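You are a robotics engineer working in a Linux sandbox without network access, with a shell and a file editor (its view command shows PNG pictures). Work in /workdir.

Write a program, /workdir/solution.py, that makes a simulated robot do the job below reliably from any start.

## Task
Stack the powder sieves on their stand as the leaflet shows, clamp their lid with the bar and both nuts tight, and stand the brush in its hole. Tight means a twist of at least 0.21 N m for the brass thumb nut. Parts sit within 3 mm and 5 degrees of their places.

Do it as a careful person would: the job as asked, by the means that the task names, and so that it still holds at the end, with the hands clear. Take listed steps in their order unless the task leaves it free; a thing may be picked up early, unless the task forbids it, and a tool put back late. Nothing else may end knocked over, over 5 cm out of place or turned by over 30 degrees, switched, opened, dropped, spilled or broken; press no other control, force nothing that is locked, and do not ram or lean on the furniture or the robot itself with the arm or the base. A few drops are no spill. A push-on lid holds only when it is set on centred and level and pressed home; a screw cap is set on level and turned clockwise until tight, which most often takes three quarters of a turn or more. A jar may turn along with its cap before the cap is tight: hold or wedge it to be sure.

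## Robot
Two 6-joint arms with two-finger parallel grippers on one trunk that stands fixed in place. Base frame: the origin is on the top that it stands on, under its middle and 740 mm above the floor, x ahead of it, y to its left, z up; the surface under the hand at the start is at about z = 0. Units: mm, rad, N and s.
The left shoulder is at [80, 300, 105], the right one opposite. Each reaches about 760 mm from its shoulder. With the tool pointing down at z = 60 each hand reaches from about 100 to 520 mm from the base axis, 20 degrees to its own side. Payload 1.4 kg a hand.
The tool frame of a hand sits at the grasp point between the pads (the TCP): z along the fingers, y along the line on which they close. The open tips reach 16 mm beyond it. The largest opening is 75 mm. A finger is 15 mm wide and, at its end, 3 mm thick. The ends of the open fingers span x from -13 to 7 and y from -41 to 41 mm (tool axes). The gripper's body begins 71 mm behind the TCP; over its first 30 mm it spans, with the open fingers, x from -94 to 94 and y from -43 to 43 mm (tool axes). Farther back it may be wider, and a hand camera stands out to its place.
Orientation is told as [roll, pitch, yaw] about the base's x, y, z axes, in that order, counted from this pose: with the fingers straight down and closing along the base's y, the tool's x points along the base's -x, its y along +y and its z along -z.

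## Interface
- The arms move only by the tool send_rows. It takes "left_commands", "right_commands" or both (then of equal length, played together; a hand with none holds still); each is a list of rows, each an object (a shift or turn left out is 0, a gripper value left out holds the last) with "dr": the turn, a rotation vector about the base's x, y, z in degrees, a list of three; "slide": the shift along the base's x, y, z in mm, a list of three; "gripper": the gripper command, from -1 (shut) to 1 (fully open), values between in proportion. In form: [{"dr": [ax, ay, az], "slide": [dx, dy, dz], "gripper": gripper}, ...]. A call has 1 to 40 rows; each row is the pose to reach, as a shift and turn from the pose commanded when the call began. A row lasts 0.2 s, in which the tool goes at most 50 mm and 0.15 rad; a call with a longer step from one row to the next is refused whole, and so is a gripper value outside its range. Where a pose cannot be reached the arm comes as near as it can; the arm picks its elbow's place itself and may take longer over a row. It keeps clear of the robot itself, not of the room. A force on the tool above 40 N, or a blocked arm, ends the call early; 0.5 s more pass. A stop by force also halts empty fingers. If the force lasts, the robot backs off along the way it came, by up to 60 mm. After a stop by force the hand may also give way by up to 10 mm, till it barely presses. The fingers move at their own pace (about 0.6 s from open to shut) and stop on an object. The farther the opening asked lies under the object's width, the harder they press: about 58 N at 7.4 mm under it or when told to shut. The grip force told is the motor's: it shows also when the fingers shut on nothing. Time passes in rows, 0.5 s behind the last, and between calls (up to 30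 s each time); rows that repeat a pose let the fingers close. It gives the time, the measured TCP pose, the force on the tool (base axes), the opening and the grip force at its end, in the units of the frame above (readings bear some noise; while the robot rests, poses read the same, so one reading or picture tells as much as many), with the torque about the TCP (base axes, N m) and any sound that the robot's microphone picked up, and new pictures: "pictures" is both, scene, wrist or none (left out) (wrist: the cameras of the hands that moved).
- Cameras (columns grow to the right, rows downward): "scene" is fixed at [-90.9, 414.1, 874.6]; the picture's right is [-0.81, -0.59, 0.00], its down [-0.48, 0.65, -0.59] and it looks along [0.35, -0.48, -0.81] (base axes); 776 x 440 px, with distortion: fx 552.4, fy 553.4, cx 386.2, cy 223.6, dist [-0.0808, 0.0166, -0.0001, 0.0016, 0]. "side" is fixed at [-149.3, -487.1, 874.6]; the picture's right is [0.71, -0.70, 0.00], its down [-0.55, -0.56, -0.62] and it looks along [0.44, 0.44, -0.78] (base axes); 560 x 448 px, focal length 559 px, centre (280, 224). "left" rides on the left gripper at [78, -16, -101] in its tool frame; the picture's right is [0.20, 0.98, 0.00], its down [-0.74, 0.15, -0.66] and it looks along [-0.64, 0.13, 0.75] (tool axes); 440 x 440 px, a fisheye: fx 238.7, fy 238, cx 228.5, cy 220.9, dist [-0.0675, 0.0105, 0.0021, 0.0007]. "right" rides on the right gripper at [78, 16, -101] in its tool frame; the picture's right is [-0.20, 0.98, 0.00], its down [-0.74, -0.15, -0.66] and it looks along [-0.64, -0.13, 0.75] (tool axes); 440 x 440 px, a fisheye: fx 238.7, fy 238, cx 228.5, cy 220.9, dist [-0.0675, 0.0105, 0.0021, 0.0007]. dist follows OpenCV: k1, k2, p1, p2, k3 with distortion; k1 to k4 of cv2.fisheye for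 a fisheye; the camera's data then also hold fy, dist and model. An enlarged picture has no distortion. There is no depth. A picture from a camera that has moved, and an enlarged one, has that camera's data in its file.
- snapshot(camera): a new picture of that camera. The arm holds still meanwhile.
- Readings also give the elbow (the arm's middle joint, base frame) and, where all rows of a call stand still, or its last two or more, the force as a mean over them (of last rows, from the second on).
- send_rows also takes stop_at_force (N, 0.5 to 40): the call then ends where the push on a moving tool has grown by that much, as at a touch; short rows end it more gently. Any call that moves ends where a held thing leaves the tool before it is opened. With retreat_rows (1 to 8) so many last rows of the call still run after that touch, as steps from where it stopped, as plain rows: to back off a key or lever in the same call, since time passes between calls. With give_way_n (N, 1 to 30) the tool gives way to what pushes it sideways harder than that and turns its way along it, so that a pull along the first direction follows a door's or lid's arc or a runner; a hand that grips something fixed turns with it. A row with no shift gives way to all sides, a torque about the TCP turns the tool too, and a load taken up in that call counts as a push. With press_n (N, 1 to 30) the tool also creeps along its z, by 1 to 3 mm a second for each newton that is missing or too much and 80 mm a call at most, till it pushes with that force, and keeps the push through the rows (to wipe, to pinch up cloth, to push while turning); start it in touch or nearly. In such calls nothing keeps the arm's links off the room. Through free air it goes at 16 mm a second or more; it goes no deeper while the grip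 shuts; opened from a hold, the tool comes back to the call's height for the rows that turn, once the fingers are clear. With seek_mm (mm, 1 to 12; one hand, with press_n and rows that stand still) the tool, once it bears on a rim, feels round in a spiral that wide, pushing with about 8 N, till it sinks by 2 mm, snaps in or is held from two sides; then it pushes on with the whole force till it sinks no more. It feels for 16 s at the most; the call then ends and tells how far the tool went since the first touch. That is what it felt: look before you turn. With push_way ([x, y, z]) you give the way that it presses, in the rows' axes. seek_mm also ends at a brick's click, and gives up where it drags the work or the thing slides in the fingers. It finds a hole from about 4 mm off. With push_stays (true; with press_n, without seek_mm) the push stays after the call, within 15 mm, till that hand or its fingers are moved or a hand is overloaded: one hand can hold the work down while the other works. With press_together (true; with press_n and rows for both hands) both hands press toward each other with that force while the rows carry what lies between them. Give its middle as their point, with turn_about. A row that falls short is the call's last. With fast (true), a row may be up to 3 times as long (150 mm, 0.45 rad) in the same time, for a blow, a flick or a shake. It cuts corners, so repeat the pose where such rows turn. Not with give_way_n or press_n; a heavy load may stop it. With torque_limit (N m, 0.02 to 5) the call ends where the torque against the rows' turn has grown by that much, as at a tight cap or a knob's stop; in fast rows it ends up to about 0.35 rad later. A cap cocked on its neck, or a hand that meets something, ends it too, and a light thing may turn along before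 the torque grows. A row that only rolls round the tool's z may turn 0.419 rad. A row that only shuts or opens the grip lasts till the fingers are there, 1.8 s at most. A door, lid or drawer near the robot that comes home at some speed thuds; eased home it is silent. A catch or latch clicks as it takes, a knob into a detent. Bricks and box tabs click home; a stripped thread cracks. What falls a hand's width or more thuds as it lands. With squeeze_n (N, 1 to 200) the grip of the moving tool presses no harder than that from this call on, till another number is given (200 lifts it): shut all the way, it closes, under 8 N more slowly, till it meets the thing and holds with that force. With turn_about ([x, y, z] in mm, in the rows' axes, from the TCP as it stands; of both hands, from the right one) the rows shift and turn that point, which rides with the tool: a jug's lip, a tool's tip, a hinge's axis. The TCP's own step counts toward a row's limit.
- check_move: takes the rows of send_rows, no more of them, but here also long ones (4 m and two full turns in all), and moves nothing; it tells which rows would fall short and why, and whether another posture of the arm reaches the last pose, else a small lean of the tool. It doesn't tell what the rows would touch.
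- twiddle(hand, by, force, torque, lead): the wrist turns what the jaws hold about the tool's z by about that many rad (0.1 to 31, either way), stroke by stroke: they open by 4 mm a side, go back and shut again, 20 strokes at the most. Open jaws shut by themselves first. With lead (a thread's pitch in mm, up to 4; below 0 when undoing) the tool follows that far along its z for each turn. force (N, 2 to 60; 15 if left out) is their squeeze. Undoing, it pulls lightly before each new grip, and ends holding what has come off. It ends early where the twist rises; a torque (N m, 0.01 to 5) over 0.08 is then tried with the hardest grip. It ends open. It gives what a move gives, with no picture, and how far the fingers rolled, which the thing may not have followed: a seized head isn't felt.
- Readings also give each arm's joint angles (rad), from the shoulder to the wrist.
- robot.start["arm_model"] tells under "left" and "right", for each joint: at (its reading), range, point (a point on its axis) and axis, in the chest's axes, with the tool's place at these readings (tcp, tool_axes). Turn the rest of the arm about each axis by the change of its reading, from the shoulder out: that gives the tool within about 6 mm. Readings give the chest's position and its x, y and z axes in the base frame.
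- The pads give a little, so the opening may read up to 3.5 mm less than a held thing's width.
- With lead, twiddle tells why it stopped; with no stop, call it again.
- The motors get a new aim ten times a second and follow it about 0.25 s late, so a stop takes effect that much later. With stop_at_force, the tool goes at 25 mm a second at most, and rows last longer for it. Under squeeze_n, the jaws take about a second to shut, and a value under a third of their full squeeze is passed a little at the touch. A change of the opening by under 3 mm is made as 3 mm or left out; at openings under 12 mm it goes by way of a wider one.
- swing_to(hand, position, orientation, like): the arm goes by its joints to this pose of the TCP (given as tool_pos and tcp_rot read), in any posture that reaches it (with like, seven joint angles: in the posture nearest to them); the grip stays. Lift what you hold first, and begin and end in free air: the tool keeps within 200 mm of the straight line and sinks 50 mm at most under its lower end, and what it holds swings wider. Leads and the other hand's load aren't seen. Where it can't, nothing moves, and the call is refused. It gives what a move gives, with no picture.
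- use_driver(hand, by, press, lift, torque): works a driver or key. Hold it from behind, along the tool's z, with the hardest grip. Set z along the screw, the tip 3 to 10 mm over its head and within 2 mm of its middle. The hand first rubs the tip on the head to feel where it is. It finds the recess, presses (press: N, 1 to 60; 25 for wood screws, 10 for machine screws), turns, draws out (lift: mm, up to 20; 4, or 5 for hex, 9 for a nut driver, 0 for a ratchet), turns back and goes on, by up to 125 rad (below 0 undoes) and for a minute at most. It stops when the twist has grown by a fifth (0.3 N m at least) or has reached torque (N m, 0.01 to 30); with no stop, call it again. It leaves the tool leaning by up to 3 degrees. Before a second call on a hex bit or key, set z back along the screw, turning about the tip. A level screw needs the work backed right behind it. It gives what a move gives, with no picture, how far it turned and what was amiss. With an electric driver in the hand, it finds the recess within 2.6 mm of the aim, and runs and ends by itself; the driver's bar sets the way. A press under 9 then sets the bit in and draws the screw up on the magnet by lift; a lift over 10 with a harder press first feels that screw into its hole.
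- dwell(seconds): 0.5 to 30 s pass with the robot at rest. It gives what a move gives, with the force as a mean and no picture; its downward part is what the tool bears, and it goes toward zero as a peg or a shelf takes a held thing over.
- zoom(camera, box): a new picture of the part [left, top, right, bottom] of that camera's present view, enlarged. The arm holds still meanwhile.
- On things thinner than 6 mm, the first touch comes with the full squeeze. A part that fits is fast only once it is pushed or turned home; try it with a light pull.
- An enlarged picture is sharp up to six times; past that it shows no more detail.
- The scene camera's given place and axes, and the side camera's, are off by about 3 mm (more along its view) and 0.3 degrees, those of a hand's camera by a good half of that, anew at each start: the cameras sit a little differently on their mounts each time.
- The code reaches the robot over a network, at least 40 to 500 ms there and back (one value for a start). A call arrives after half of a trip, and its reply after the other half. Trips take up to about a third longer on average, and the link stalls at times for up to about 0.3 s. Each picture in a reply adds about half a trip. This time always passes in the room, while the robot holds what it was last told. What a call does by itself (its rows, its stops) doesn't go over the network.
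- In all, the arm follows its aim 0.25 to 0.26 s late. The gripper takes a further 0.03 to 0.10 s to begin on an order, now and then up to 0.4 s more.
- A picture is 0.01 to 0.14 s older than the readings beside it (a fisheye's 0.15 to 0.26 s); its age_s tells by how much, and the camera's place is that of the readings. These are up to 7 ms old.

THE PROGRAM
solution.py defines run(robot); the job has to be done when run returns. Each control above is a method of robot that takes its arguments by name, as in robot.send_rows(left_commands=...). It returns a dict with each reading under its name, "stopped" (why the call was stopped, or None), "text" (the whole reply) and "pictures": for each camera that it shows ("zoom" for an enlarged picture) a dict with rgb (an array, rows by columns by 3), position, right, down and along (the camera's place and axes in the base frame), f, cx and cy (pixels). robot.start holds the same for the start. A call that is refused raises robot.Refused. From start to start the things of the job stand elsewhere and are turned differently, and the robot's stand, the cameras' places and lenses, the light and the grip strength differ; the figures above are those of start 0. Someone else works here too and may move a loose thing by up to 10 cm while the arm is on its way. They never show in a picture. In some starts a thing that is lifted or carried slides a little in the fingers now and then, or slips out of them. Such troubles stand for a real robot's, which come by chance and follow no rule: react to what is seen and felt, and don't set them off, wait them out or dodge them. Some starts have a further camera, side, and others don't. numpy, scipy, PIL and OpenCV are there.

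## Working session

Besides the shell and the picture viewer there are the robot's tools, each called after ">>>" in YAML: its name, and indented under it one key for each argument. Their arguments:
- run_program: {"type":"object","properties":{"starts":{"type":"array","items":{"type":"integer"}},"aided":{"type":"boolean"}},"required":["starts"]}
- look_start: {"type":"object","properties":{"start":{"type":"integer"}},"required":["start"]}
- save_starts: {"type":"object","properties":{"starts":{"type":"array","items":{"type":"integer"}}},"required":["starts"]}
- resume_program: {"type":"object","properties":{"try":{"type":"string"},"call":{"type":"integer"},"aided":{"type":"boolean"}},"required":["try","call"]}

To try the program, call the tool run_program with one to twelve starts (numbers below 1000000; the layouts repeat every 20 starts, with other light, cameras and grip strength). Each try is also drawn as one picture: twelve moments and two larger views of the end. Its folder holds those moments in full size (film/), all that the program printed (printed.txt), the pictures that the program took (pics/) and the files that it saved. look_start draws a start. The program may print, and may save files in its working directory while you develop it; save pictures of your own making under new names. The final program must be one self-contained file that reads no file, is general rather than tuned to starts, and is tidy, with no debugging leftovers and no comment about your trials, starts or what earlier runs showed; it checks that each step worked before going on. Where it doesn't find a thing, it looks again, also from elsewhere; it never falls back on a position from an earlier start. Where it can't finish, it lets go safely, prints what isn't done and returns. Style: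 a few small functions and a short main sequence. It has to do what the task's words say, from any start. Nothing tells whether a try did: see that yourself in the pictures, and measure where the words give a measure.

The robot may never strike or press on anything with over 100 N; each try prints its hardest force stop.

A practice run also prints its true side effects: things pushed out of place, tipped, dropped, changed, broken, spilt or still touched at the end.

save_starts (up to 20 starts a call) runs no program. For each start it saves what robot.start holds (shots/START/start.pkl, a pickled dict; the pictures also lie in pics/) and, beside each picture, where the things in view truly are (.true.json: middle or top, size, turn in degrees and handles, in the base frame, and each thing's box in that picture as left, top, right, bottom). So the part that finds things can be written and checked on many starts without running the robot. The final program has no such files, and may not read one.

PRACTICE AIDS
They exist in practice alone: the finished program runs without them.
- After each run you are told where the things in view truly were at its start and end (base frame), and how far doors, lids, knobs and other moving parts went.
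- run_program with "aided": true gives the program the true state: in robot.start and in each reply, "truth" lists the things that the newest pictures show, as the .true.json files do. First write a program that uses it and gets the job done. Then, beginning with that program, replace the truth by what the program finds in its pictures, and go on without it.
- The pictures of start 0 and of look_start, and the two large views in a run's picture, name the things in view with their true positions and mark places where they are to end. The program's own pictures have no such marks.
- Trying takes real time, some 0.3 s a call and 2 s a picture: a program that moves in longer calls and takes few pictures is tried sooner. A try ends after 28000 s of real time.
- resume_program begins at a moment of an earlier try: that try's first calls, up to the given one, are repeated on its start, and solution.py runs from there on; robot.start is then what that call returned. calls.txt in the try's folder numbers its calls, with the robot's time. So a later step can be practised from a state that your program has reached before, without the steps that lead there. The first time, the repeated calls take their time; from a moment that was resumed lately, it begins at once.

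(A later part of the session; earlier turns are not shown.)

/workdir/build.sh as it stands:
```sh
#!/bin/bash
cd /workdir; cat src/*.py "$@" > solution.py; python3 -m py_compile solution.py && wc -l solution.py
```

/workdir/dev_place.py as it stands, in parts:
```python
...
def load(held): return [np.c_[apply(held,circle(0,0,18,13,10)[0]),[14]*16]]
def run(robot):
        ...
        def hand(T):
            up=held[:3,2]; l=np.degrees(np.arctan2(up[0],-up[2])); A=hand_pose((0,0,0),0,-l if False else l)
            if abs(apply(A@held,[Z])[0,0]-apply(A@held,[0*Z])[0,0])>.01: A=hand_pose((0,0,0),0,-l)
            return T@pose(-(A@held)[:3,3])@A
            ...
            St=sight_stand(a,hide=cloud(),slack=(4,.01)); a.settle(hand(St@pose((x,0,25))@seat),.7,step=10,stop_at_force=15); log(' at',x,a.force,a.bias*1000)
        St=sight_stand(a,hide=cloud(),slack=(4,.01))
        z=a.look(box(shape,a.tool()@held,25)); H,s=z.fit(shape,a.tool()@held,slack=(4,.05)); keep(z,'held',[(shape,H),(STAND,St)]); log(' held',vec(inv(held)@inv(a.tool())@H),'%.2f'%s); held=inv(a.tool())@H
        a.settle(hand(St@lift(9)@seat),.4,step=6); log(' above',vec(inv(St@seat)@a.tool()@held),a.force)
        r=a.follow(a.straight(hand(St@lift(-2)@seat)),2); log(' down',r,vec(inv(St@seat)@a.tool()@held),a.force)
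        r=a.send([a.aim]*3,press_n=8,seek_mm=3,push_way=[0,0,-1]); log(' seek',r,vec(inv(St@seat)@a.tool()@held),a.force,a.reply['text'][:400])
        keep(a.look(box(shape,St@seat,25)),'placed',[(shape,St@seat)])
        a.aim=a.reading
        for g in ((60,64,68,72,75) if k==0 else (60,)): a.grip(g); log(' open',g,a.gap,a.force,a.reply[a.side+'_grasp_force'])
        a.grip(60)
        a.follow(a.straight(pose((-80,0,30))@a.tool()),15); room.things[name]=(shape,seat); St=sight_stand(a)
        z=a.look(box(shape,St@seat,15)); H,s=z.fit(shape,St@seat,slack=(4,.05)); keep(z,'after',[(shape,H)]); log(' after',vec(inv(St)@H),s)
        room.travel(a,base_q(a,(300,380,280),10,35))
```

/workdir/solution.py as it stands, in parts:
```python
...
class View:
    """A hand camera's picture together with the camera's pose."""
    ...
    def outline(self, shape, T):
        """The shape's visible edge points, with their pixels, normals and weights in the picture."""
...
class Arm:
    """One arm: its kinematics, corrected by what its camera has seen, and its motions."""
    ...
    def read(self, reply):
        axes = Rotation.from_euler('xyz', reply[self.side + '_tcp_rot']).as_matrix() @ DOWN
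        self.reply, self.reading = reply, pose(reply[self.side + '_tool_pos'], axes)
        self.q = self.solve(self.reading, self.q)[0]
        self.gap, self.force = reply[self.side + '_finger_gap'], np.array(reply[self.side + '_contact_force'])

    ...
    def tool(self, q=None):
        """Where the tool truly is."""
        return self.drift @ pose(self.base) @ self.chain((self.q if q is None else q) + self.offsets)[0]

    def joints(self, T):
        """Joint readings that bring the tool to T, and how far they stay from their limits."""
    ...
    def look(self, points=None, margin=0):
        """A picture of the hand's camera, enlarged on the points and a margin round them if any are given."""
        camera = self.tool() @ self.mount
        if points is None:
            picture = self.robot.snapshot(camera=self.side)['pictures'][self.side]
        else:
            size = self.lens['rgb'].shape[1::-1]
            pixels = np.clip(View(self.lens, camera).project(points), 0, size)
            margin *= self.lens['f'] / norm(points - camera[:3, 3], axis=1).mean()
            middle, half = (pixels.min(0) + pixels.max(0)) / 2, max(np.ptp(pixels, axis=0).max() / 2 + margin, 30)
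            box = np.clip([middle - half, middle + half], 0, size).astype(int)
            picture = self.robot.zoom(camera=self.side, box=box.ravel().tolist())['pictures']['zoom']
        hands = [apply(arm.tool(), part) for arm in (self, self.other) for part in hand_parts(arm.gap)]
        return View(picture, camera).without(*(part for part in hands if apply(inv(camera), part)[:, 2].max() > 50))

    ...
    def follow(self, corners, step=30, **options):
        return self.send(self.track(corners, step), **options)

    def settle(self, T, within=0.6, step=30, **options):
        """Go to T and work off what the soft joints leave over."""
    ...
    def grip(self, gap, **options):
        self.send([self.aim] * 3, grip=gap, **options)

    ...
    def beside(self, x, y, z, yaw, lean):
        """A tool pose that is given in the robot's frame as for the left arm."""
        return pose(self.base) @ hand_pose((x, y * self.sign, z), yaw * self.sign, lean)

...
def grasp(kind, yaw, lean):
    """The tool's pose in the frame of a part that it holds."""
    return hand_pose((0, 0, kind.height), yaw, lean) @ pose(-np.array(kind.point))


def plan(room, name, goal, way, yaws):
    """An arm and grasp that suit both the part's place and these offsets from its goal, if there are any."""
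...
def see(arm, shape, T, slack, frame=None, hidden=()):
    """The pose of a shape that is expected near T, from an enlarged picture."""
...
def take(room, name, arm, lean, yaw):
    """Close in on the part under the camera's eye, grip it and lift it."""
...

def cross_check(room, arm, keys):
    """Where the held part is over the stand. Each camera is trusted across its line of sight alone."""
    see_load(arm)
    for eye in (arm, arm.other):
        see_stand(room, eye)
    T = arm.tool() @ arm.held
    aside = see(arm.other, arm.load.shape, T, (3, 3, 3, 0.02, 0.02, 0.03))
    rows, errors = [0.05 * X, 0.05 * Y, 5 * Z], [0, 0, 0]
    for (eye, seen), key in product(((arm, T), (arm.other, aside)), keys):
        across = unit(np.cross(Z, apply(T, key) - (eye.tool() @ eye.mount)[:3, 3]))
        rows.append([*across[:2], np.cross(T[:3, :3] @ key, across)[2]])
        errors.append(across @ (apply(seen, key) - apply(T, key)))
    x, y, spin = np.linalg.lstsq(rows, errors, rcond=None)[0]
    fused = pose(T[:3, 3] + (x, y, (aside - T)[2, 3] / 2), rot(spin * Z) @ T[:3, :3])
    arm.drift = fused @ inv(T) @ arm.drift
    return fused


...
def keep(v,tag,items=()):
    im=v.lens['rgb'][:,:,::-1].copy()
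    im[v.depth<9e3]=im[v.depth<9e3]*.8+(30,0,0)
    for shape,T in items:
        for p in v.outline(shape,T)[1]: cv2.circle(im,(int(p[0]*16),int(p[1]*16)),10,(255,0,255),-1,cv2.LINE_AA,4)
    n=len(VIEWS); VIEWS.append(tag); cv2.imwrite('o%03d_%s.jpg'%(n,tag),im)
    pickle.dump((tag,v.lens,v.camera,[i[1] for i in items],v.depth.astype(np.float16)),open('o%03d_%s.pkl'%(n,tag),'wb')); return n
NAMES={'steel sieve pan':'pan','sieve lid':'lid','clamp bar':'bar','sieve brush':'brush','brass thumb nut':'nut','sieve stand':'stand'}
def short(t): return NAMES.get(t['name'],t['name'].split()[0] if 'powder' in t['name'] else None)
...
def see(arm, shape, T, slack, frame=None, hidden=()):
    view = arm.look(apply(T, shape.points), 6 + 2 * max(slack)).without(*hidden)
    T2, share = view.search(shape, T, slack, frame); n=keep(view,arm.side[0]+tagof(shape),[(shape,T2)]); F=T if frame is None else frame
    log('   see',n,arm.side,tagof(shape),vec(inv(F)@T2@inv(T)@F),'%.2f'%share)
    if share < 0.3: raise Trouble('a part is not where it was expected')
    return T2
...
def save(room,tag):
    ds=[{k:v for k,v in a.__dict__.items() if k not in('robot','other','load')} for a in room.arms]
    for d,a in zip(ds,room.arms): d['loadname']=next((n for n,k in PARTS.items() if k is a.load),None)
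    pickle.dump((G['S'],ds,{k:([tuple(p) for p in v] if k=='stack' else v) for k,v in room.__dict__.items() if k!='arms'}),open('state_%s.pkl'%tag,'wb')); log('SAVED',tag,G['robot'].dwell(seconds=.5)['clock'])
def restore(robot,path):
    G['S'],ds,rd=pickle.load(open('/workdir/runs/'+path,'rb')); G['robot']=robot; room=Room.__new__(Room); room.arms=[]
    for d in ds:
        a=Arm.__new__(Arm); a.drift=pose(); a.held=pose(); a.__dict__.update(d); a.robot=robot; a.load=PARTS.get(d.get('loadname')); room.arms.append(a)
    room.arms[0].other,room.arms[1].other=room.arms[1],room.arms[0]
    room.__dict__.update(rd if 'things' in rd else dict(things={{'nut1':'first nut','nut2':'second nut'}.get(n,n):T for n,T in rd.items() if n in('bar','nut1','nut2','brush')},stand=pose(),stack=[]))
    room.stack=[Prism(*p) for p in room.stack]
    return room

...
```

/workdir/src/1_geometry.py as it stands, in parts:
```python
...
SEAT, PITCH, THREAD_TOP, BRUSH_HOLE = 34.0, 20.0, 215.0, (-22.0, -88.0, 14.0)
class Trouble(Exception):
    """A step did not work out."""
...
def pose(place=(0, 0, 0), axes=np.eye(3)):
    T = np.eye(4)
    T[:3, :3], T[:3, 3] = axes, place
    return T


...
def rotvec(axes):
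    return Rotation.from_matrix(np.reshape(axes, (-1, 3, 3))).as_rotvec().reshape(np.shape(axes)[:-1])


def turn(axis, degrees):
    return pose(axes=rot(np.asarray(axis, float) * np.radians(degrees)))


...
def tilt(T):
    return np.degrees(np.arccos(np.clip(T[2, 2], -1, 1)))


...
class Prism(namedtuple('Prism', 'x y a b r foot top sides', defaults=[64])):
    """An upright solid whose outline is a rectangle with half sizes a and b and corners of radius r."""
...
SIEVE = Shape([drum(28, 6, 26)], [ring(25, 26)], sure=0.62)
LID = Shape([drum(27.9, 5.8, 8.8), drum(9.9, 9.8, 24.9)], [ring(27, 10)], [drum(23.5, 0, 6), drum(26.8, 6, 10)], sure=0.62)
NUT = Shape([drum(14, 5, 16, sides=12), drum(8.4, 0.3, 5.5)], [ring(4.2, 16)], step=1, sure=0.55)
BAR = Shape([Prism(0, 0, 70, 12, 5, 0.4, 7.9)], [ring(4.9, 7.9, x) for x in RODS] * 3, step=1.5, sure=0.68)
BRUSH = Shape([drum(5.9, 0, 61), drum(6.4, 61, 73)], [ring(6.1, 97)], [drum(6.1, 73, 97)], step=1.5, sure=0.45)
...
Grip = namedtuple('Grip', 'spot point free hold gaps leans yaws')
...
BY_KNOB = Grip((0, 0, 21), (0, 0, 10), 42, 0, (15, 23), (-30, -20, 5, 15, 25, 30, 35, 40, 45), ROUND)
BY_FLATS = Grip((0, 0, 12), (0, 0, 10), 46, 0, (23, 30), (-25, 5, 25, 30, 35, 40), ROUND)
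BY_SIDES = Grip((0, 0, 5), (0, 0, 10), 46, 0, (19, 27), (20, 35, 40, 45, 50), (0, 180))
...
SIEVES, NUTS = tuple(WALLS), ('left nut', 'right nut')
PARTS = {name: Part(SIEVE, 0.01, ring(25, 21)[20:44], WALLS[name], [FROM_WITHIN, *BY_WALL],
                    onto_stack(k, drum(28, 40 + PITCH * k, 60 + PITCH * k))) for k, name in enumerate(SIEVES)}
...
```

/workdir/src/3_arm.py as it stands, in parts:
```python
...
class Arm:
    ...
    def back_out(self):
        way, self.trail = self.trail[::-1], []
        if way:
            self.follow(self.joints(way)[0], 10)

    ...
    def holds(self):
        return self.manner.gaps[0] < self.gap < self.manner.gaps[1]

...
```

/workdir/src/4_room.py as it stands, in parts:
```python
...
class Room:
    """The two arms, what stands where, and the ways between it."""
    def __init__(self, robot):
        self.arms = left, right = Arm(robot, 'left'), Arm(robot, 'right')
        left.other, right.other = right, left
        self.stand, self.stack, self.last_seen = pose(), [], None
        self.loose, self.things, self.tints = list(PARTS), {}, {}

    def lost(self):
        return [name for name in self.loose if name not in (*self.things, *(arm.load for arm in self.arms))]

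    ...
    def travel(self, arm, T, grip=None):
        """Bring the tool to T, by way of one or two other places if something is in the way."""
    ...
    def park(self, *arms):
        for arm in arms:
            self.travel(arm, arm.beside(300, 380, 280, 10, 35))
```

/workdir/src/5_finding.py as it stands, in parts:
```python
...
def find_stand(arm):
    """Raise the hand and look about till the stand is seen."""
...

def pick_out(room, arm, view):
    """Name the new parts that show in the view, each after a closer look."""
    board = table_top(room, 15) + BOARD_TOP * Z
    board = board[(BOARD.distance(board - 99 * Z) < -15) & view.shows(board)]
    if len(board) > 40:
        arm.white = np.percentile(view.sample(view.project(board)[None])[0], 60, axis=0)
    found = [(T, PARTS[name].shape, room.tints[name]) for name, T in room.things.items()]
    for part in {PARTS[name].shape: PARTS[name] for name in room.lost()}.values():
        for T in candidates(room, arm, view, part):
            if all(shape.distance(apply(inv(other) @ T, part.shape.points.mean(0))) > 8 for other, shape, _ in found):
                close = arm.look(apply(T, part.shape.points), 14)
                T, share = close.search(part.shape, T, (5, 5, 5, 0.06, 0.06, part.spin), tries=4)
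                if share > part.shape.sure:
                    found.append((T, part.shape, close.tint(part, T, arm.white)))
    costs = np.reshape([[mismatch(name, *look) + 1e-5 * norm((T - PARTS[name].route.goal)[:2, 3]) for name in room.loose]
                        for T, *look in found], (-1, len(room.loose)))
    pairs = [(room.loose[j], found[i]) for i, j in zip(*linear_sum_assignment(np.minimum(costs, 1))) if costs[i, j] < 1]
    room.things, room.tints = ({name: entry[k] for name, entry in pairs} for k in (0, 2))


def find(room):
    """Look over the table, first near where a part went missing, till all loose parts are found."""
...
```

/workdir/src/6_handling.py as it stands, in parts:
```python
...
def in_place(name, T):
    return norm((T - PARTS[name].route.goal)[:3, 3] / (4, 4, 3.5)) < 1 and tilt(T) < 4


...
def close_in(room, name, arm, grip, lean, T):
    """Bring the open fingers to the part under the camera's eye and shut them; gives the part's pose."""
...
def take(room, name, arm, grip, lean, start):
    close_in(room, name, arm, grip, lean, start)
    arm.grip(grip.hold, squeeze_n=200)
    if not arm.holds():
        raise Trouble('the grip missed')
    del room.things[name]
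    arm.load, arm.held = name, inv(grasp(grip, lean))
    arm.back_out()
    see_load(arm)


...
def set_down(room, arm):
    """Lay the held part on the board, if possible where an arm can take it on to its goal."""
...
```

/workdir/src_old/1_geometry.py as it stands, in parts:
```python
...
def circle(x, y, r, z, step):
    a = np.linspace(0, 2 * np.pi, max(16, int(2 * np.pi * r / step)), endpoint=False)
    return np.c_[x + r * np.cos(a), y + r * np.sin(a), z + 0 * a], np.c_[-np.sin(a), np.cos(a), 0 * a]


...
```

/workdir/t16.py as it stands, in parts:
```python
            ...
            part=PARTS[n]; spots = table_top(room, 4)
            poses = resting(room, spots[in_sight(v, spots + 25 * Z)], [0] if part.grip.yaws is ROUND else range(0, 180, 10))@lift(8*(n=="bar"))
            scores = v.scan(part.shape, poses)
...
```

```bash
cd /workdir && head -5 runs/025_start2/calls.txt | cut -c1-150; grep -c . runs/027_start0/calls.txt; awk '{print $2,$3,$4}' runs/027_start0/calls.txt | head -12; cat runs/027_start0/printed.txt | head -20
sed -i 's/BY_FLATS = Grip((0, 0, 12)/BY_FLATS = Grip((0, 0, 13)/' src/1_geometry.py
cat > src/7_job.py <<'EOF'


# ---------------------------------------------------------------- tightening

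LEAD, TWIST, STROKE_LEAN = 1.25, 0.3, 45


class Turner:
    """A hand that turns a nut clockwise stroke by stroke, and holds it from its own side in between."""

    def __init__(self, room, arm, name):
        self.arm, self.hand, self.rest = arm, grasp(BY_FLATS, STROKE_LEAN), max(arm.sign, 0)
        goal, yaws, arm.drift = PARTS[name].route.goal, np.arange(-90, 11, 5) * arm.sign, pose()
        yaws = yaws[arm.joints([goal @ turn(Z, yaw) @ self.hand for yaw in yaws])[1] > 0.07][:19]
        self.yaws, self.strokes, self.stops = np.array([yaws.max(), yaws.min()]), 0, 0
        nut = close_in(room, name, arm, BY_FLATS, STROKE_LEAN, goal @ turn(Z, yaws.mean()))
        self.places = np.array([nut[:3, 3]] * 2)
        self.regrip(self.rest)

    def share(self):
        """How far the hand is along its stroke."""
        T = self.arm.tool() @ inv(self.hand)
        return np.interp(-np.degrees(np.arctan2(T[1, 0], T[0, 0])), -self.yaws, (0, 1))

    def nut(self, share):
        weights = np.array([1 - share, share])
        return pose(weights @ self.places) @ turn(Z, weights @ self.yaws)

    def height(self):
        return self.places[:, 2].mean()

    def look(self):
        """Now and then, measure where the nut is from this end of the stroke."""
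        if self.strokes % 5 < 1:
            share = self.share()
            nut, weights = self.nut(share), np.array([1 - share, share])
            seen = see(self.arm, NUT, nut, (2, 2, 2, 0.02, 0.02, 0.15))
            self.places += np.outer(weights / (weights @ weights), (seen - nut)[:3, 3])

    def swing(self, share, **options):
        poses = [self.nut(k) @ self.hand for k in np.linspace(self.share(), share, 9)[1:]]
        return self.arm.follow(self.arm.joints(poses)[0], **options)

    def regrip(self, share):
        if abs(self.share() - share) > 0.05 or not self.arm.holds():
            self.arm.grip(BY_FLATS.free)
            self.look()
            self.swing(share)
            self.look()
            self.arm.settle(self.nut(share) @ self.hand, 1.5)
            self.arm.grip(0, squeeze_n=22)
        if not self.arm.holds():
            raise Trouble('the grip missed the nut')

    def stroke(self):
        self.regrip(0)
        stopped = self.swing(1, torque_limit=TWIST)
        self.places[:, 2] -= LEAD * self.share() * np.ptp(self.yaws) / 360
        self.stops = self.stops + 1 if stopped and self.height() < THREAD_TOP - 4.5 else 0
        if stopped:
            self.arm.grip(BY_FLATS.free)
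        self.regrip(self.rest)
        self.strokes += 1


def tighten(room, _):
    """Run both nuts down by turns, so that the bar stays level, till each has twice stopped the hand."""
    turners = [Turner(room, arm, name) for arm, name in zip(room.arms, NUTS)]
    for _ in range(100):
        turner = min(turners, key=lambda turner: (turner.stops, -turner.height()))
        if turner.stops == 2:
            break
        turner.stroke()
    for turner in turners:
        turner.arm.grip(BY_FLATS.free)
        turner.swing(0.5)
        turner.arm.back_out()
        room.park(turner.arm)
    return min(turner.stops for turner in turners) == 2


# ---------------------------------------------------------------- the job

def clear_hands(room):
    """Back out, lay down what is still held, and bring both hands out of the way."""
    for arm in room.arms:
        if arm.load and not arm.holds():
            room.last_seen, arm.load = arm.tool()[:3, 3], None
        if arm.trail and not arm.load:
            arm.grip(arm.manner.free)
        arm.back_out()
        if arm.load:
            set_down(room, arm)
    room.park(*room.arms)


def install(room, name):
    """Take a part a step nearer to its place; tells whether it is there."""
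    find(room)
    T, route = room.things[name], PARTS[name].route
    if in_place(name, T):
        del room.things[name]
        room.loose.remove(name)
        room.stack += route.prisms
        return True
    choice = plan(room, name, T, route) or plan(room, name, T)
    if not choice:
        raise Trouble('it cannot be taken where it lies')
    take(room, name, *choice[:-1])
    if choice.goal is not None:
        put(room, choice.arm, choice.goal)


def persist(room, step, name):
    """Repeat a step, each time from clear hands, till it tells that it is done."""
    for _ in range(10):
        try:
            clear_hands(room)
            if step(room, name):
                return
        except (Trouble, room.robot.Refused) as trouble:
            print(f'{name}: {trouble}')
            if name in room.things:
                room.last_seen = room.things.pop(name)[:3, 3]
    raise Trouble(f'{name}: given up')


def run(robot):
    room = Room(robot)
    steps = [(install, name) for name in PARTS]
    steps.insert(-1, (tighten, 'tightening the nuts'))
    try:
        for arm in room.arms:
            find_stand(arm)
        while steps:
            persist(room, *steps[0])
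            del steps[0]
    except (Trouble, robot.Refused) as trouble:
        print(f'{trouble}; not done:', ', '.join(name for _, name in steps))
        with suppress(Trouble, robot.Refused):
            clear_hands(room)
EOF
python3 - <<'EOF'
def sub(f,a,b):
    s=open(f).read(); assert a in s,(f,a); open(f,'w').write(s.replace(a,b,1))
r='src/4_room.py'
sub(r,"        left.other, right.other = right, left\n","        left.other, right.other, self.robot = right, left, robot\n")
sub(r,"            self.travel(arm, arm.beside(300, 380, 280, 10, 35))","            arm.drift, home = pose(), arm.beside(300, 380, 280, 10, 35)\n            if norm((arm.tool() - home)[:3, 3]) > 30:\n                self.travel(arm, home)")
sub('src/5_finding.py',"[0] if part.grip.yaws","[0] if part.grip.yaws") if False else None
EOF
cat > dev_common.py <<'EOF'


# ======== dev
import pickle, os, traceback, time
np.set_printoptions(precision=1,suppress=True,linewidth=190)
OUT=open('log.txt','w')
VIEWS=[]; G={'calls':0,'truth':[],'clock':0,'S':np.zeros(3)}
def log(*a): print(*a,file=OUT,flush=True)
def now(): return '[t%.0f c%d cpu%.0f %s]'%(G['clock'],G['calls'],time.process_time(),time.strftime('%H:%M'))
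def vec(T): return np.r_[T[:3,3],np.degrees(rotvec(T[:3,:3]))]
class Proxy:
    def __init__(s,r): s.r=r; s.start=r.start; s.Refused=r.Refused
    def __getattr__(s,n):
        def f(**k):
            G['calls']+=1
            try: rep=getattr(s.r,n)(**k)
            except s.r.Refused as e: log('  REFUSED',n,str(e)[:200]); raise
            if n in('zoom','snapshot'): G['truth']=rep.get('truth') or []
            G['clock']=rep.get('clock',G['clock'])
            return rep
        return f
def keep(v,tag,items=()):
    im=v.lens['rgb'][:,:,::-1].copy()
    im[v.depth<9e3]=im[v.depth<9e3]*.8+(30,0,0)
    for shape,T in items:
        for p in v.outline(shape,T)[1]: cv2.circle(im,(int(p[0]*16),int(p[1]*16)),10,(255,0,255),-1,cv2.LINE_AA,4)
    n=len(VIEWS); VIEWS.append(tag); cv2.imwrite('o%03d_%s.jpg'%(n,tag),im,[1,80])
    pickle.dump((tag,{k:x for k,x in v.lens.items() if k!='rgb'},cv2.imencode('.png',v.lens['rgb'])[1],v.camera,[i[1] for i in items],cv2.imencode('.png',np.uint16(v.depth))[1],[tuple(p) for p in G['room'].stack] if 'room' in G else []),open('o%03d_%s.pkl'%(n,tag),'wb')); return n
NAMES={'steel sieve pan':'pan','sieve lid':'lid','clamp bar':'bar','sieve brush':'brush','brass thumb nut':'nut','sieve stand':'stand'}
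def short(t): return NAMES.get(t['name'],t['name'].split()[0] if 'powder' in t['name'] else None)
def tagof(shape): return {id(SIEVE):'sieve',id(LID):'lid',id(NUT):'nut',id(BAR):'bar',id(BRUSH):'brush'}.get(id(shape),'stand')
def truly(tag,at=None):
    c=[(short(t),np.array(t['centre'])-G['S']-(0,-15*(tag=='stand'),t['size'][2]/2),t['tilt'],t['yaw']) for t in G['truth'] if short(t)==tag or tag=='sieve' and short(t) in SIEVES]
    if not c: return ''
    n,p,ti,y=min(c,key=lambda c:0 if at is None else norm(c[1]-at)); return 'TRUE %s %s t%d y%d'%(n,p,ti,y)
def note(a): return [l for l in a.reply['text'].split('\n') if not l.startswith(('left','right','chest','clock','truth')) and l]
_send=Arm.send
def _logged(self,*a,**k):
    try: return _send(self,*a,**k)
    finally:
        if note(self): log('  NOTE',self.side,str(note(self))[:300],'F',self.force,'gap',self.gap,'at',self.tool()[:3,3],now())
        if 'torque_limit' in k: log('   stroke',self.side,vec(self.tool()@inv(grasp(BY_FLATS,STROKE_LEAN))),'F',self.force,self.reply[self.side+'_moment'],self.gap)
Arm.send=_logged
_grip=Arm.grip
def _g(self,gap,**k):
    _grip(self,gap,**k)
    if k.get('squeeze_n')==200: log('   grip',self.gap,self.reply[self.side+'_grasp_force'],'F',self.force)
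Arm.grip=_g
_search=View.search
def _s(self,shape,T,slack,frame=None,tries=8):
    T2,share=_search(self,shape,T,slack,frame,tries); F=T if frame is None else frame
    if self.lens.get('model')!='fisheye':
        n=keep(self,G['eye'][0]+tagof(shape),[(shape,T2)])
        log('   see',n,G['eye'][0],tagof(shape),'d',vec(inv(F)@T2@inv(T)@F),'%.2f'%share,'at',T2[:3,3],'t%.0f'%tilt(T2),truly(tagof(shape),T2[:3,3]))
    return T2,share
View.search=_s
_look=Arm.look
def _l(self,points=None,margin=0):
    G['eye']=self.side; v=_look(self,points,margin)
    if points is None: log(' view',keep(v,self.side[0]+'wide'),self.side,self.tool()[:3,3],now())
    return v
Arm.look=_l
_learn=Arm.learn
def _le(self,T):
    _learn(self,T); log('  learn',self.side,vec(T),'off',np.degrees(self.offsets),self.base+G['S'])
Arm.learn=_le
def wrap(name,after):
    f=globals()[name]
    def g(*a,**k):
        r=f(*a,**k); after(r,*a,**k); return r
    globals()[name]=g
wrap('cross_check',lambda T,room,arm,keys: log('  fused',vec(T),truly(tagof(PARTS[arm.load].shape),T[:3,3]),'F',arm.force))
wrap('pick_out',lambda r,room,*a: log('  lost',room.lost()))
wrap('plan',lambda p,room,name,T,route=None: log(' plan',name,T[:3,3],'t%.0f'%tilt(T),'route' if route else 'relay',p and (p.arm.side,p.grip.spot,p.lean,int(vec(p.start)[5]),p.goal is not None and int(vec(p.goal)[5])),now()))
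wrap('let_go',lambda r,room,arm: log('  let go',now()))
wrap('watch',lambda r,room,arm,p,o: log('  watch from',(arm.other.tool()@arm.mount)[:3,3]-p,now()))
_print=print
def print(*a,**k):
    if k: return _print(*a,**k)
    _print(*a); log('PRINT',*a,now()); log('    ',' < '.join('%s'%f.name for f in traceback.extract_tb(__import__('sys').exc_info()[2])[::-1]))
_persist=persist
def persist(room,step,name):
    G['room']=room; save(room,name.replace(' ','_')); _persist(room,step,name); log('DONE',name,now())
def save(room,tag):
    ds=[{k:(tuple(v) if k=='manner' and v else v) for k,v in a.__dict__.items() if k not in('robot','other')} for a in room.arms]
    pickle.dump((G['S'],ds,{k:([tuple(p) for p in v] if k=='stack' else v) for k,v in room.__dict__.items() if k not in('arms','robot')}),open('state_%s.pkl'%tag,'wb')); log('SAVED',tag,now())
def restore(robot,path):
    G['S'],ds,rd=pickle.load(open('/workdir/runs/'+path,'rb')); room=Room.__new__(Room); room.arms=[]; room.robot=robot
    for d in ds:
        a=Arm.__new__(Arm); a.__dict__.update(d); a.robot=robot; a.manner=a.manner and Grip(*a.manner); room.arms.append(a)
    room.arms[0].other,room.arms[1].other=room.arms[1],room.arms[0]
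    room.__dict__.update(rd); room.stack=[Prism(*p) for p in room.stack]; G['room']=room
    return room
_run=run
def run(robot):
    robot=Proxy(robot); G['truth']=tr=robot.start.get('truth',[])
    if tr: G['S']=np.array([t['centre'] for t in tr if t['name']=='sieve stand'][0])*[1,1,0]+[0,15,0]
    log('S',G['S'],[(short(t),*(np.array(t['centre'])-G['S']).astype(int).tolist()) for t in tr if short(t)])
    try: _run(robot)
    except Exception: log(traceback.format_exc()); raise
    finally: log('END',now())
EOF
cat > dev_first.py <<'EOF'
_p2=persist
def persist(room,step,name):
    if name=='blue': raise Trouble('enough')
    _p2(room,step,name)
EOF
grep -n "part.grip\b\|\.grip\.\|\.height" src/*.py; ./build.sh dev_common.py dev_first.py; python3 -m pyflakes solution.py 2>&1 | head
```

```text
1 3.8 s send_rows
2 3.9 s snapshot
3 4.5 s zoom
4 6.8 s send_rows
5 6.9 s snapshot
94
2.3 s send_rows
4.8 s send_rows
5.0 s snapshot
6.3 s zoom
9.6 s send_rows
12.1 s send_rows
12.3 s snapshot
13.5 s zoom
15.0 s check_move
15.3 s check_move
17.6 s send_rows
17.8 s snapshot
src/7_job.py:59:        self.stops = self.stops + 1 if stopped and self.height() < THREAD_TOP - 4.5 else 0
src/7_job.py:70:        turner = min(turners, key=lambda turner: (turner.stops, -turner.height()))
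1235 solution.py
python3.13: No module named pyflakes
```

>>> run_program:
  starts: [4,6,0,19]
  aided: true

```text
start 4: the program ran to its end; ended at 1138 s after 870 calls; force stops 0; side effects: none; picture: runs/028_start4/film.png
truly, at the start (base frame, mm): steel sieve pan middle [180.0, -223.0, 22.0], turned 68.0 degrees; white powder sieve middle [167.0, 292.0, 19.0], turned -178.0 degrees; blue powder sieve middle [333.0, -320.0, 20.0], turned 114.0 degrees; yellow powder sieve middle [346.0, 286.0, 25.0], turned 39.0 degrees; green powder sieve middle [353.0, -196.0, 25.0], turned -113.0 degrees; red powder sieve middle [160.0, -22.0, 13.0], turned 31.0 degrees; black powder sieve middle [340.0, 180.0, 25.0], turned -90.0 degrees; sieve lid middle [188.0, -317.0, 21.0], turned 161.0 degrees; clamp bar middle [420.0, 220.0, 28.0], turned -90.0 degrees; sieve brush middle [417.0, -260.0, 61.0], turned -94.0 degrees; brass thumb nut middle [466.0, 1.0, 20.0], turned -47.0 degrees; brass thumb nut middle [436.0, 111.0, 20.0], turned -154.0 degrees; cream work board middle [350.0, 10.0, 17.0], turned -90.0 degrees; sieve stand middle [280.0, 10.0, 117.0], turned -90.0 degrees; divider middle [315.0, -600.0, 34.0], turned 0.0 degrees; slotted block middle [315.0, -600.0, 10.0], turned 0.0 degrees
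truly, at the end (base frame, mm): steel sieve pan middle [280.0, 24.0, 47.0], turned -161.0 degrees; white powder sieve middle [280.0, 25.0, 67.0], turned 19.0 degrees; blue powder sieve middle [333.0, -320.0, 20.0], turned 114.0 degrees; yellow powder sieve middle [346.0, 286.0, 25.0], turned 39.0 degrees; green powder sieve middle [402.0, -112.0, 25.0], turned -110.0 degrees; red powder sieve middle [160.0, -22.0, 13.0], turned 31.0 degrees; black powder sieve middle [340.0, 180.0, 25.0], turned -90.0 degrees; sieve lid middle [188.0, -318.0, 21.0], turned 161.0 degrees; clamp bar middle [420.0, 220.0, 28.0], turned -90.0 degrees; sieve brush middle [417.0, -260.0, 61.0], turned -94.0 degrees; brass thumb nut middle [466.0, 1.0, 20.0], turned -47.0 degrees; brass thumb nut middle [436.0, 111.0, 20.0], turned -154.0 degrees; divider middle [315.0, -600.0, 34.0], turned 0.0 degrees; slotted block middle [315.0, -600.0, 10.0], turned 0.0 degrees; sieve stand middle [280.0, 10.0, 117.0], turned -90.0 degrees
pan: not found: brush
pan: not found: brush
pan: not found: 
pan: it cannot be taken where it lies
pan: there is no room for the hand
pan: stopped in row 20 (right hand): the held thing left the tool; the commanded pose is now the measured one
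white: there is no room for the hand
white: there is no free way
white: there is no free way
enough; not done: blue, yellow, green, red, black, lid, bar, left nut, right nut, tightening the nuts, brush

start 6: the program ran to its end; ended at 856 s after 658 calls; force stops 0; side effects: none; picture: runs/028_start6/film.png
truly, at the start (base frame, mm): steel sieve pan middle [120.0, -136.0, 19.0], turned 88.0 degrees; white powder sieve middle [121.0, 108.0, 19.0], turned -101.0 degrees; blue powder sieve middle [377.0, -216.0, 21.0], turned -9.0 degrees; yellow powder sieve middle [299.0, 422.0, 25.0], turned -135.0 degrees; green powder sieve middle [412.0, 126.0, 25.0], turned 125.0 degrees; red powder sieve middle [160.0, 383.0, 25.0], turned 47.0 degrees; black powder sieve middle [284.0, 259.0, 25.0], turned -69.0 degrees; sieve lid middle [151.0, -33.0, 25.0], turned -20.0 degrees; clamp bar middle [370.0, 320.0, 28.0], turned -90.0 degrees; sieve brush middle [370.0, -158.0, 61.0], turned -90.0 degrees; brass thumb nut middle [342.0, 80.0, 20.0], turned 92.0 degrees; brass thumb nut middle [382.0, 13.0, 20.0], turned -172.0 degrees; cream work board middle [300.0, 110.0, 17.0], turned -90.0 degrees; leaflet middle [572.0, 110.0, 133.0], turned -90.0 degrees; divider middle [265.0, -500.0, 34.0], turned 0.0 degrees; sieve stand middle [230.0, 110.0, 117.0], turned -90.0 degrees
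truly, at the end (base frame, mm): steel sieve pan middle [218.0, 133.0, 47.0], turned -72.0 degrees; white powder sieve middle [218.0, 132.0, 67.0], turned -98.0 degrees; blue powder sieve middle [377.0, -216.0, 21.0], turned -9.0 degrees; yellow powder sieve middle [299.0, 422.0, 25.0], turned -135.0 degrees; green powder sieve middle [412.0, 126.0, 25.0], turned 124.0 degrees; red powder sieve middle [160.0, 383.0, 25.0], turned 47.0 degrees; black powder sieve middle [284.0, 259.0, 25.0], turned -69.0 degrees; sieve lid middle [151.0, -33.0, 25.0], turned -20.0 degrees; clamp bar middle [370.0, 320.0, 28.0], turned -90.0 degrees; sieve brush middle [370.0, -158.0, 61.0], turned -90.0 degrees; brass thumb nut middle [342.0, 80.0, 20.0], turned 92.0 degrees; brass thumb nut middle [382.0, 13.0, 20.0], turned -172.0 degrees; cream work board middle [300.0, 110.0, 17.0], turned -90.0 degrees; leaflet middle [572.0, 110.0, 133.0], turned -90.0 degrees; sieve stand middle [216.0, 117.0, 117.0], turned -100.0 degrees; divider middle [265.0, -500.0, 34.0], turned 0.0 degrees
white: there is no free way
white: not found: white
white: not found: white
white: it cannot be taken where it lies
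white: row 1 steps farther than a row can; nothing moved
white: row 1 steps farther than a row can; nothing moved
white: row 1 steps farther than a row can; nothing moved
white: row 1 steps farther than a row can; nothing moved
white: row 1 steps farther than a row can; nothing moved
white: given up; not done: white, blue, yellow, green, red, black, lid, bar, left nut, right nut, tightening the nuts, brush

start 0: the program ran to its end; ended at 314 s after 251 calls; force stops 0; side effects: none; picture: runs/028_start0/film.png
truly, at the start (base frame, mm): steel sieve pan middle [130.0, -150.0, 22.0], turned -162.0 degrees; white powder sieve middle [229.0, 100.0, 25.0], turned 172.0 degrees; blue powder sieve middle [278.0, -379.0, 25.0], turned 90.0 degrees; yellow powder sieve middle [287.0, 192.0, 25.0], turned -170.0 degrees; green powder sieve middle [339.0, -176.0, 25.0], turned -152.0 degrees; red powder sieve middle [100.0, 101.0, 13.0], turned -30.0 degrees; black powder sieve middle [374.0, -82.0, 25.0], turned -14.0 degrees; sieve lid middle [194.0, -250.0, 25.0], turned -158.0 degrees; clamp bar middle [370.0, 120.0, 28.0], turned -90.0 degrees; sieve brush middle [370.0, -358.0, 61.0], turned -90.0 degrees; brass thumb nut middle [311.0, 68.0, 20.0], turned -143.0 degrees; brass thumb nut middle [439.0, -150.0, 20.0], turned -116.0 degrees; cream work board middle [300.0, -90.0, 17.0], turned -90.0 degrees; sieve stand middle [230.0, -90.0, 117.0], turned -90.0 degrees; leaflet middle [575.0, -21.0, 133.0], turned -91.0 degrees; folded grey t-shirt middle [347.0, 683.0, 31.0], turned 1.0 degrees
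truly, at the end (base frame, mm): steel sieve pan middle [213.0, -82.0, 47.0], turned -20.0 degrees; white powder sieve middle [214.0, -82.0, 67.0], turned 34.0 degrees; blue powder sieve middle [278.0, -379.0, 25.0], turned 90.0 degrees; yellow powder sieve middle [287.0, 192.0, 25.0], turned -170.0 degrees; green powder sieve middle [339.0, -176.0, 25.0], turned -152.0 degrees; red powder sieve middle [100.0, 101.0, 13.0], turned -30.0 degrees; black powder sieve middle [374.0, -82.0, 25.0], turned -14.0 degrees; sieve lid middle [194.0, -250.0, 25.0], turned -158.0 degrees; clamp bar middle [370.0, 120.0, 28.0], turned -90.0 degrees; sieve brush middle [370.0, -358.0, 61.0], turned -90.0 degrees; brass thumb nut middle [311.0, 68.0, 20.0], turned -143.0 degrees; brass thumb nut middle [439.0, -150.0, 20.0], turned -116.0 degrees; sieve stand middle [216.0, -98.0, 117.0], turned -80.0 degrees; cream work board middle [300.0, -90.0, 17.0], turned -90.0 degrees; leaflet middle [575.0, -21.0, 133.0], turned -91.0 degrees; folded grey t-shirt middle [347.0, 683.0, 31.0], turned 1.0 degrees
white: there is no free way
white: row 1 steps farther than a row can; nothing moved
white: row 1 steps farther than a row can; nothing moved
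white: row 1 steps farther than a row can; nothing moved
white: row 1 steps farther than a row can; nothing moved
white: row 1 steps farther than a row can; nothing moved
white: row 1 steps farther than a row can; nothing moved
white: row 1 steps farther than a row can; nothing moved
white: row 1 steps farther than a row can; nothing moved
white: given up; not done: white, blue, yellow, green, red, black, lid, bar, left nut, right nut, tightening the nuts, brush

start 19: the program ran to its end; ended at 364 s after 249 calls; force stops 0; side effects: none; picture: runs/028_start19/film.png
truly, at the start (base frame, mm): steel sieve pan middle [161.0, -111.0, 13.0], turned -71.0 degrees; white powder sieve middle [209.0, 161.0, 25.0], turned -47.0 degrees; blue powder sieve middle [352.0, -265.0, 25.0], turned 88.0 degrees; yellow powder sieve middle [504.0, 270.0, 25.0], turned 162.0 degrees; green powder sieve middle [384.0, 18.0, 25.0], turned -32.0 degrees; red powder sieve middle [181.0, 272.0, 22.0], turned -162.0 degrees; black powder sieve middle [347.0, 234.0, 25.0], turned -10.0 degrees; sieve lid middle [239.0, -280.0, 25.0], turned 28.0 degrees; clamp bar middle [420.0, 220.0, 28.0], turned -90.0 degrees; sieve brush middle [420.0, -258.0, 61.0], turned -90.0 degrees; brass thumb nut middle [473.0, 139.0, 20.0], turned -89.0 degrees; brass thumb nut middle [416.0, -62.0, 20.0], turned -85.0 degrees; cream work board middle [350.0, 10.0, 17.0], turned -90.0 degrees; sieve stand middle [280.0, 10.0, 117.0], turned -90.0 degrees; divider middle [315.0, -600.0, 34.0], turned 0.0 degrees; slotted block middle [315.0, -600.0, 10.0], turned 0.0 degrees
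truly, at the end (base frame, mm): steel sieve pan middle [281.0, 25.0, 47.0], turned -99.0 degrees; white powder sieve middle [280.0, 26.0, 67.0], turned -89.0 degrees; blue powder sieve middle [352.0, -265.0, 25.0], turned 88.0 degrees; yellow powder sieve middle [504.0, 270.0, 25.0], turned 162.0 degrees; green powder sieve middle [384.0, 18.0, 25.0], turned -32.0 degrees; red powder sieve middle [181.0, 272.0, 22.0], turned -162.0 degrees; black powder sieve middle [347.0, 234.0, 25.0], turned -10.0 degrees; sieve lid middle [239.0, -280.0, 25.0], turned 28.0 degrees; clamp bar middle [420.0, 220.0, 28.0], turned -90.0 degrees; sieve brush middle [420.0, -258.0, 61.0], turned -90.0 degrees; brass thumb nut middle [473.0, 139.0, 20.0], turned -89.0 degrees; brass thumb nut middle [416.0, -62.0, 20.0], turned -85.0 degrees; divider middle [315.0, -600.0, 34.0], turned 0.0 degrees; slotted block middle [315.0, -600.0, 10.0], turned 0.0 degrees; sieve stand middle [280.0, 10.0, 117.0], turned -90.0 degrees
white: there is no free way
enough; not done: blue, yellow, green, red, black, lid, bar, left nut, right nut, tightening the nuts, brush
```

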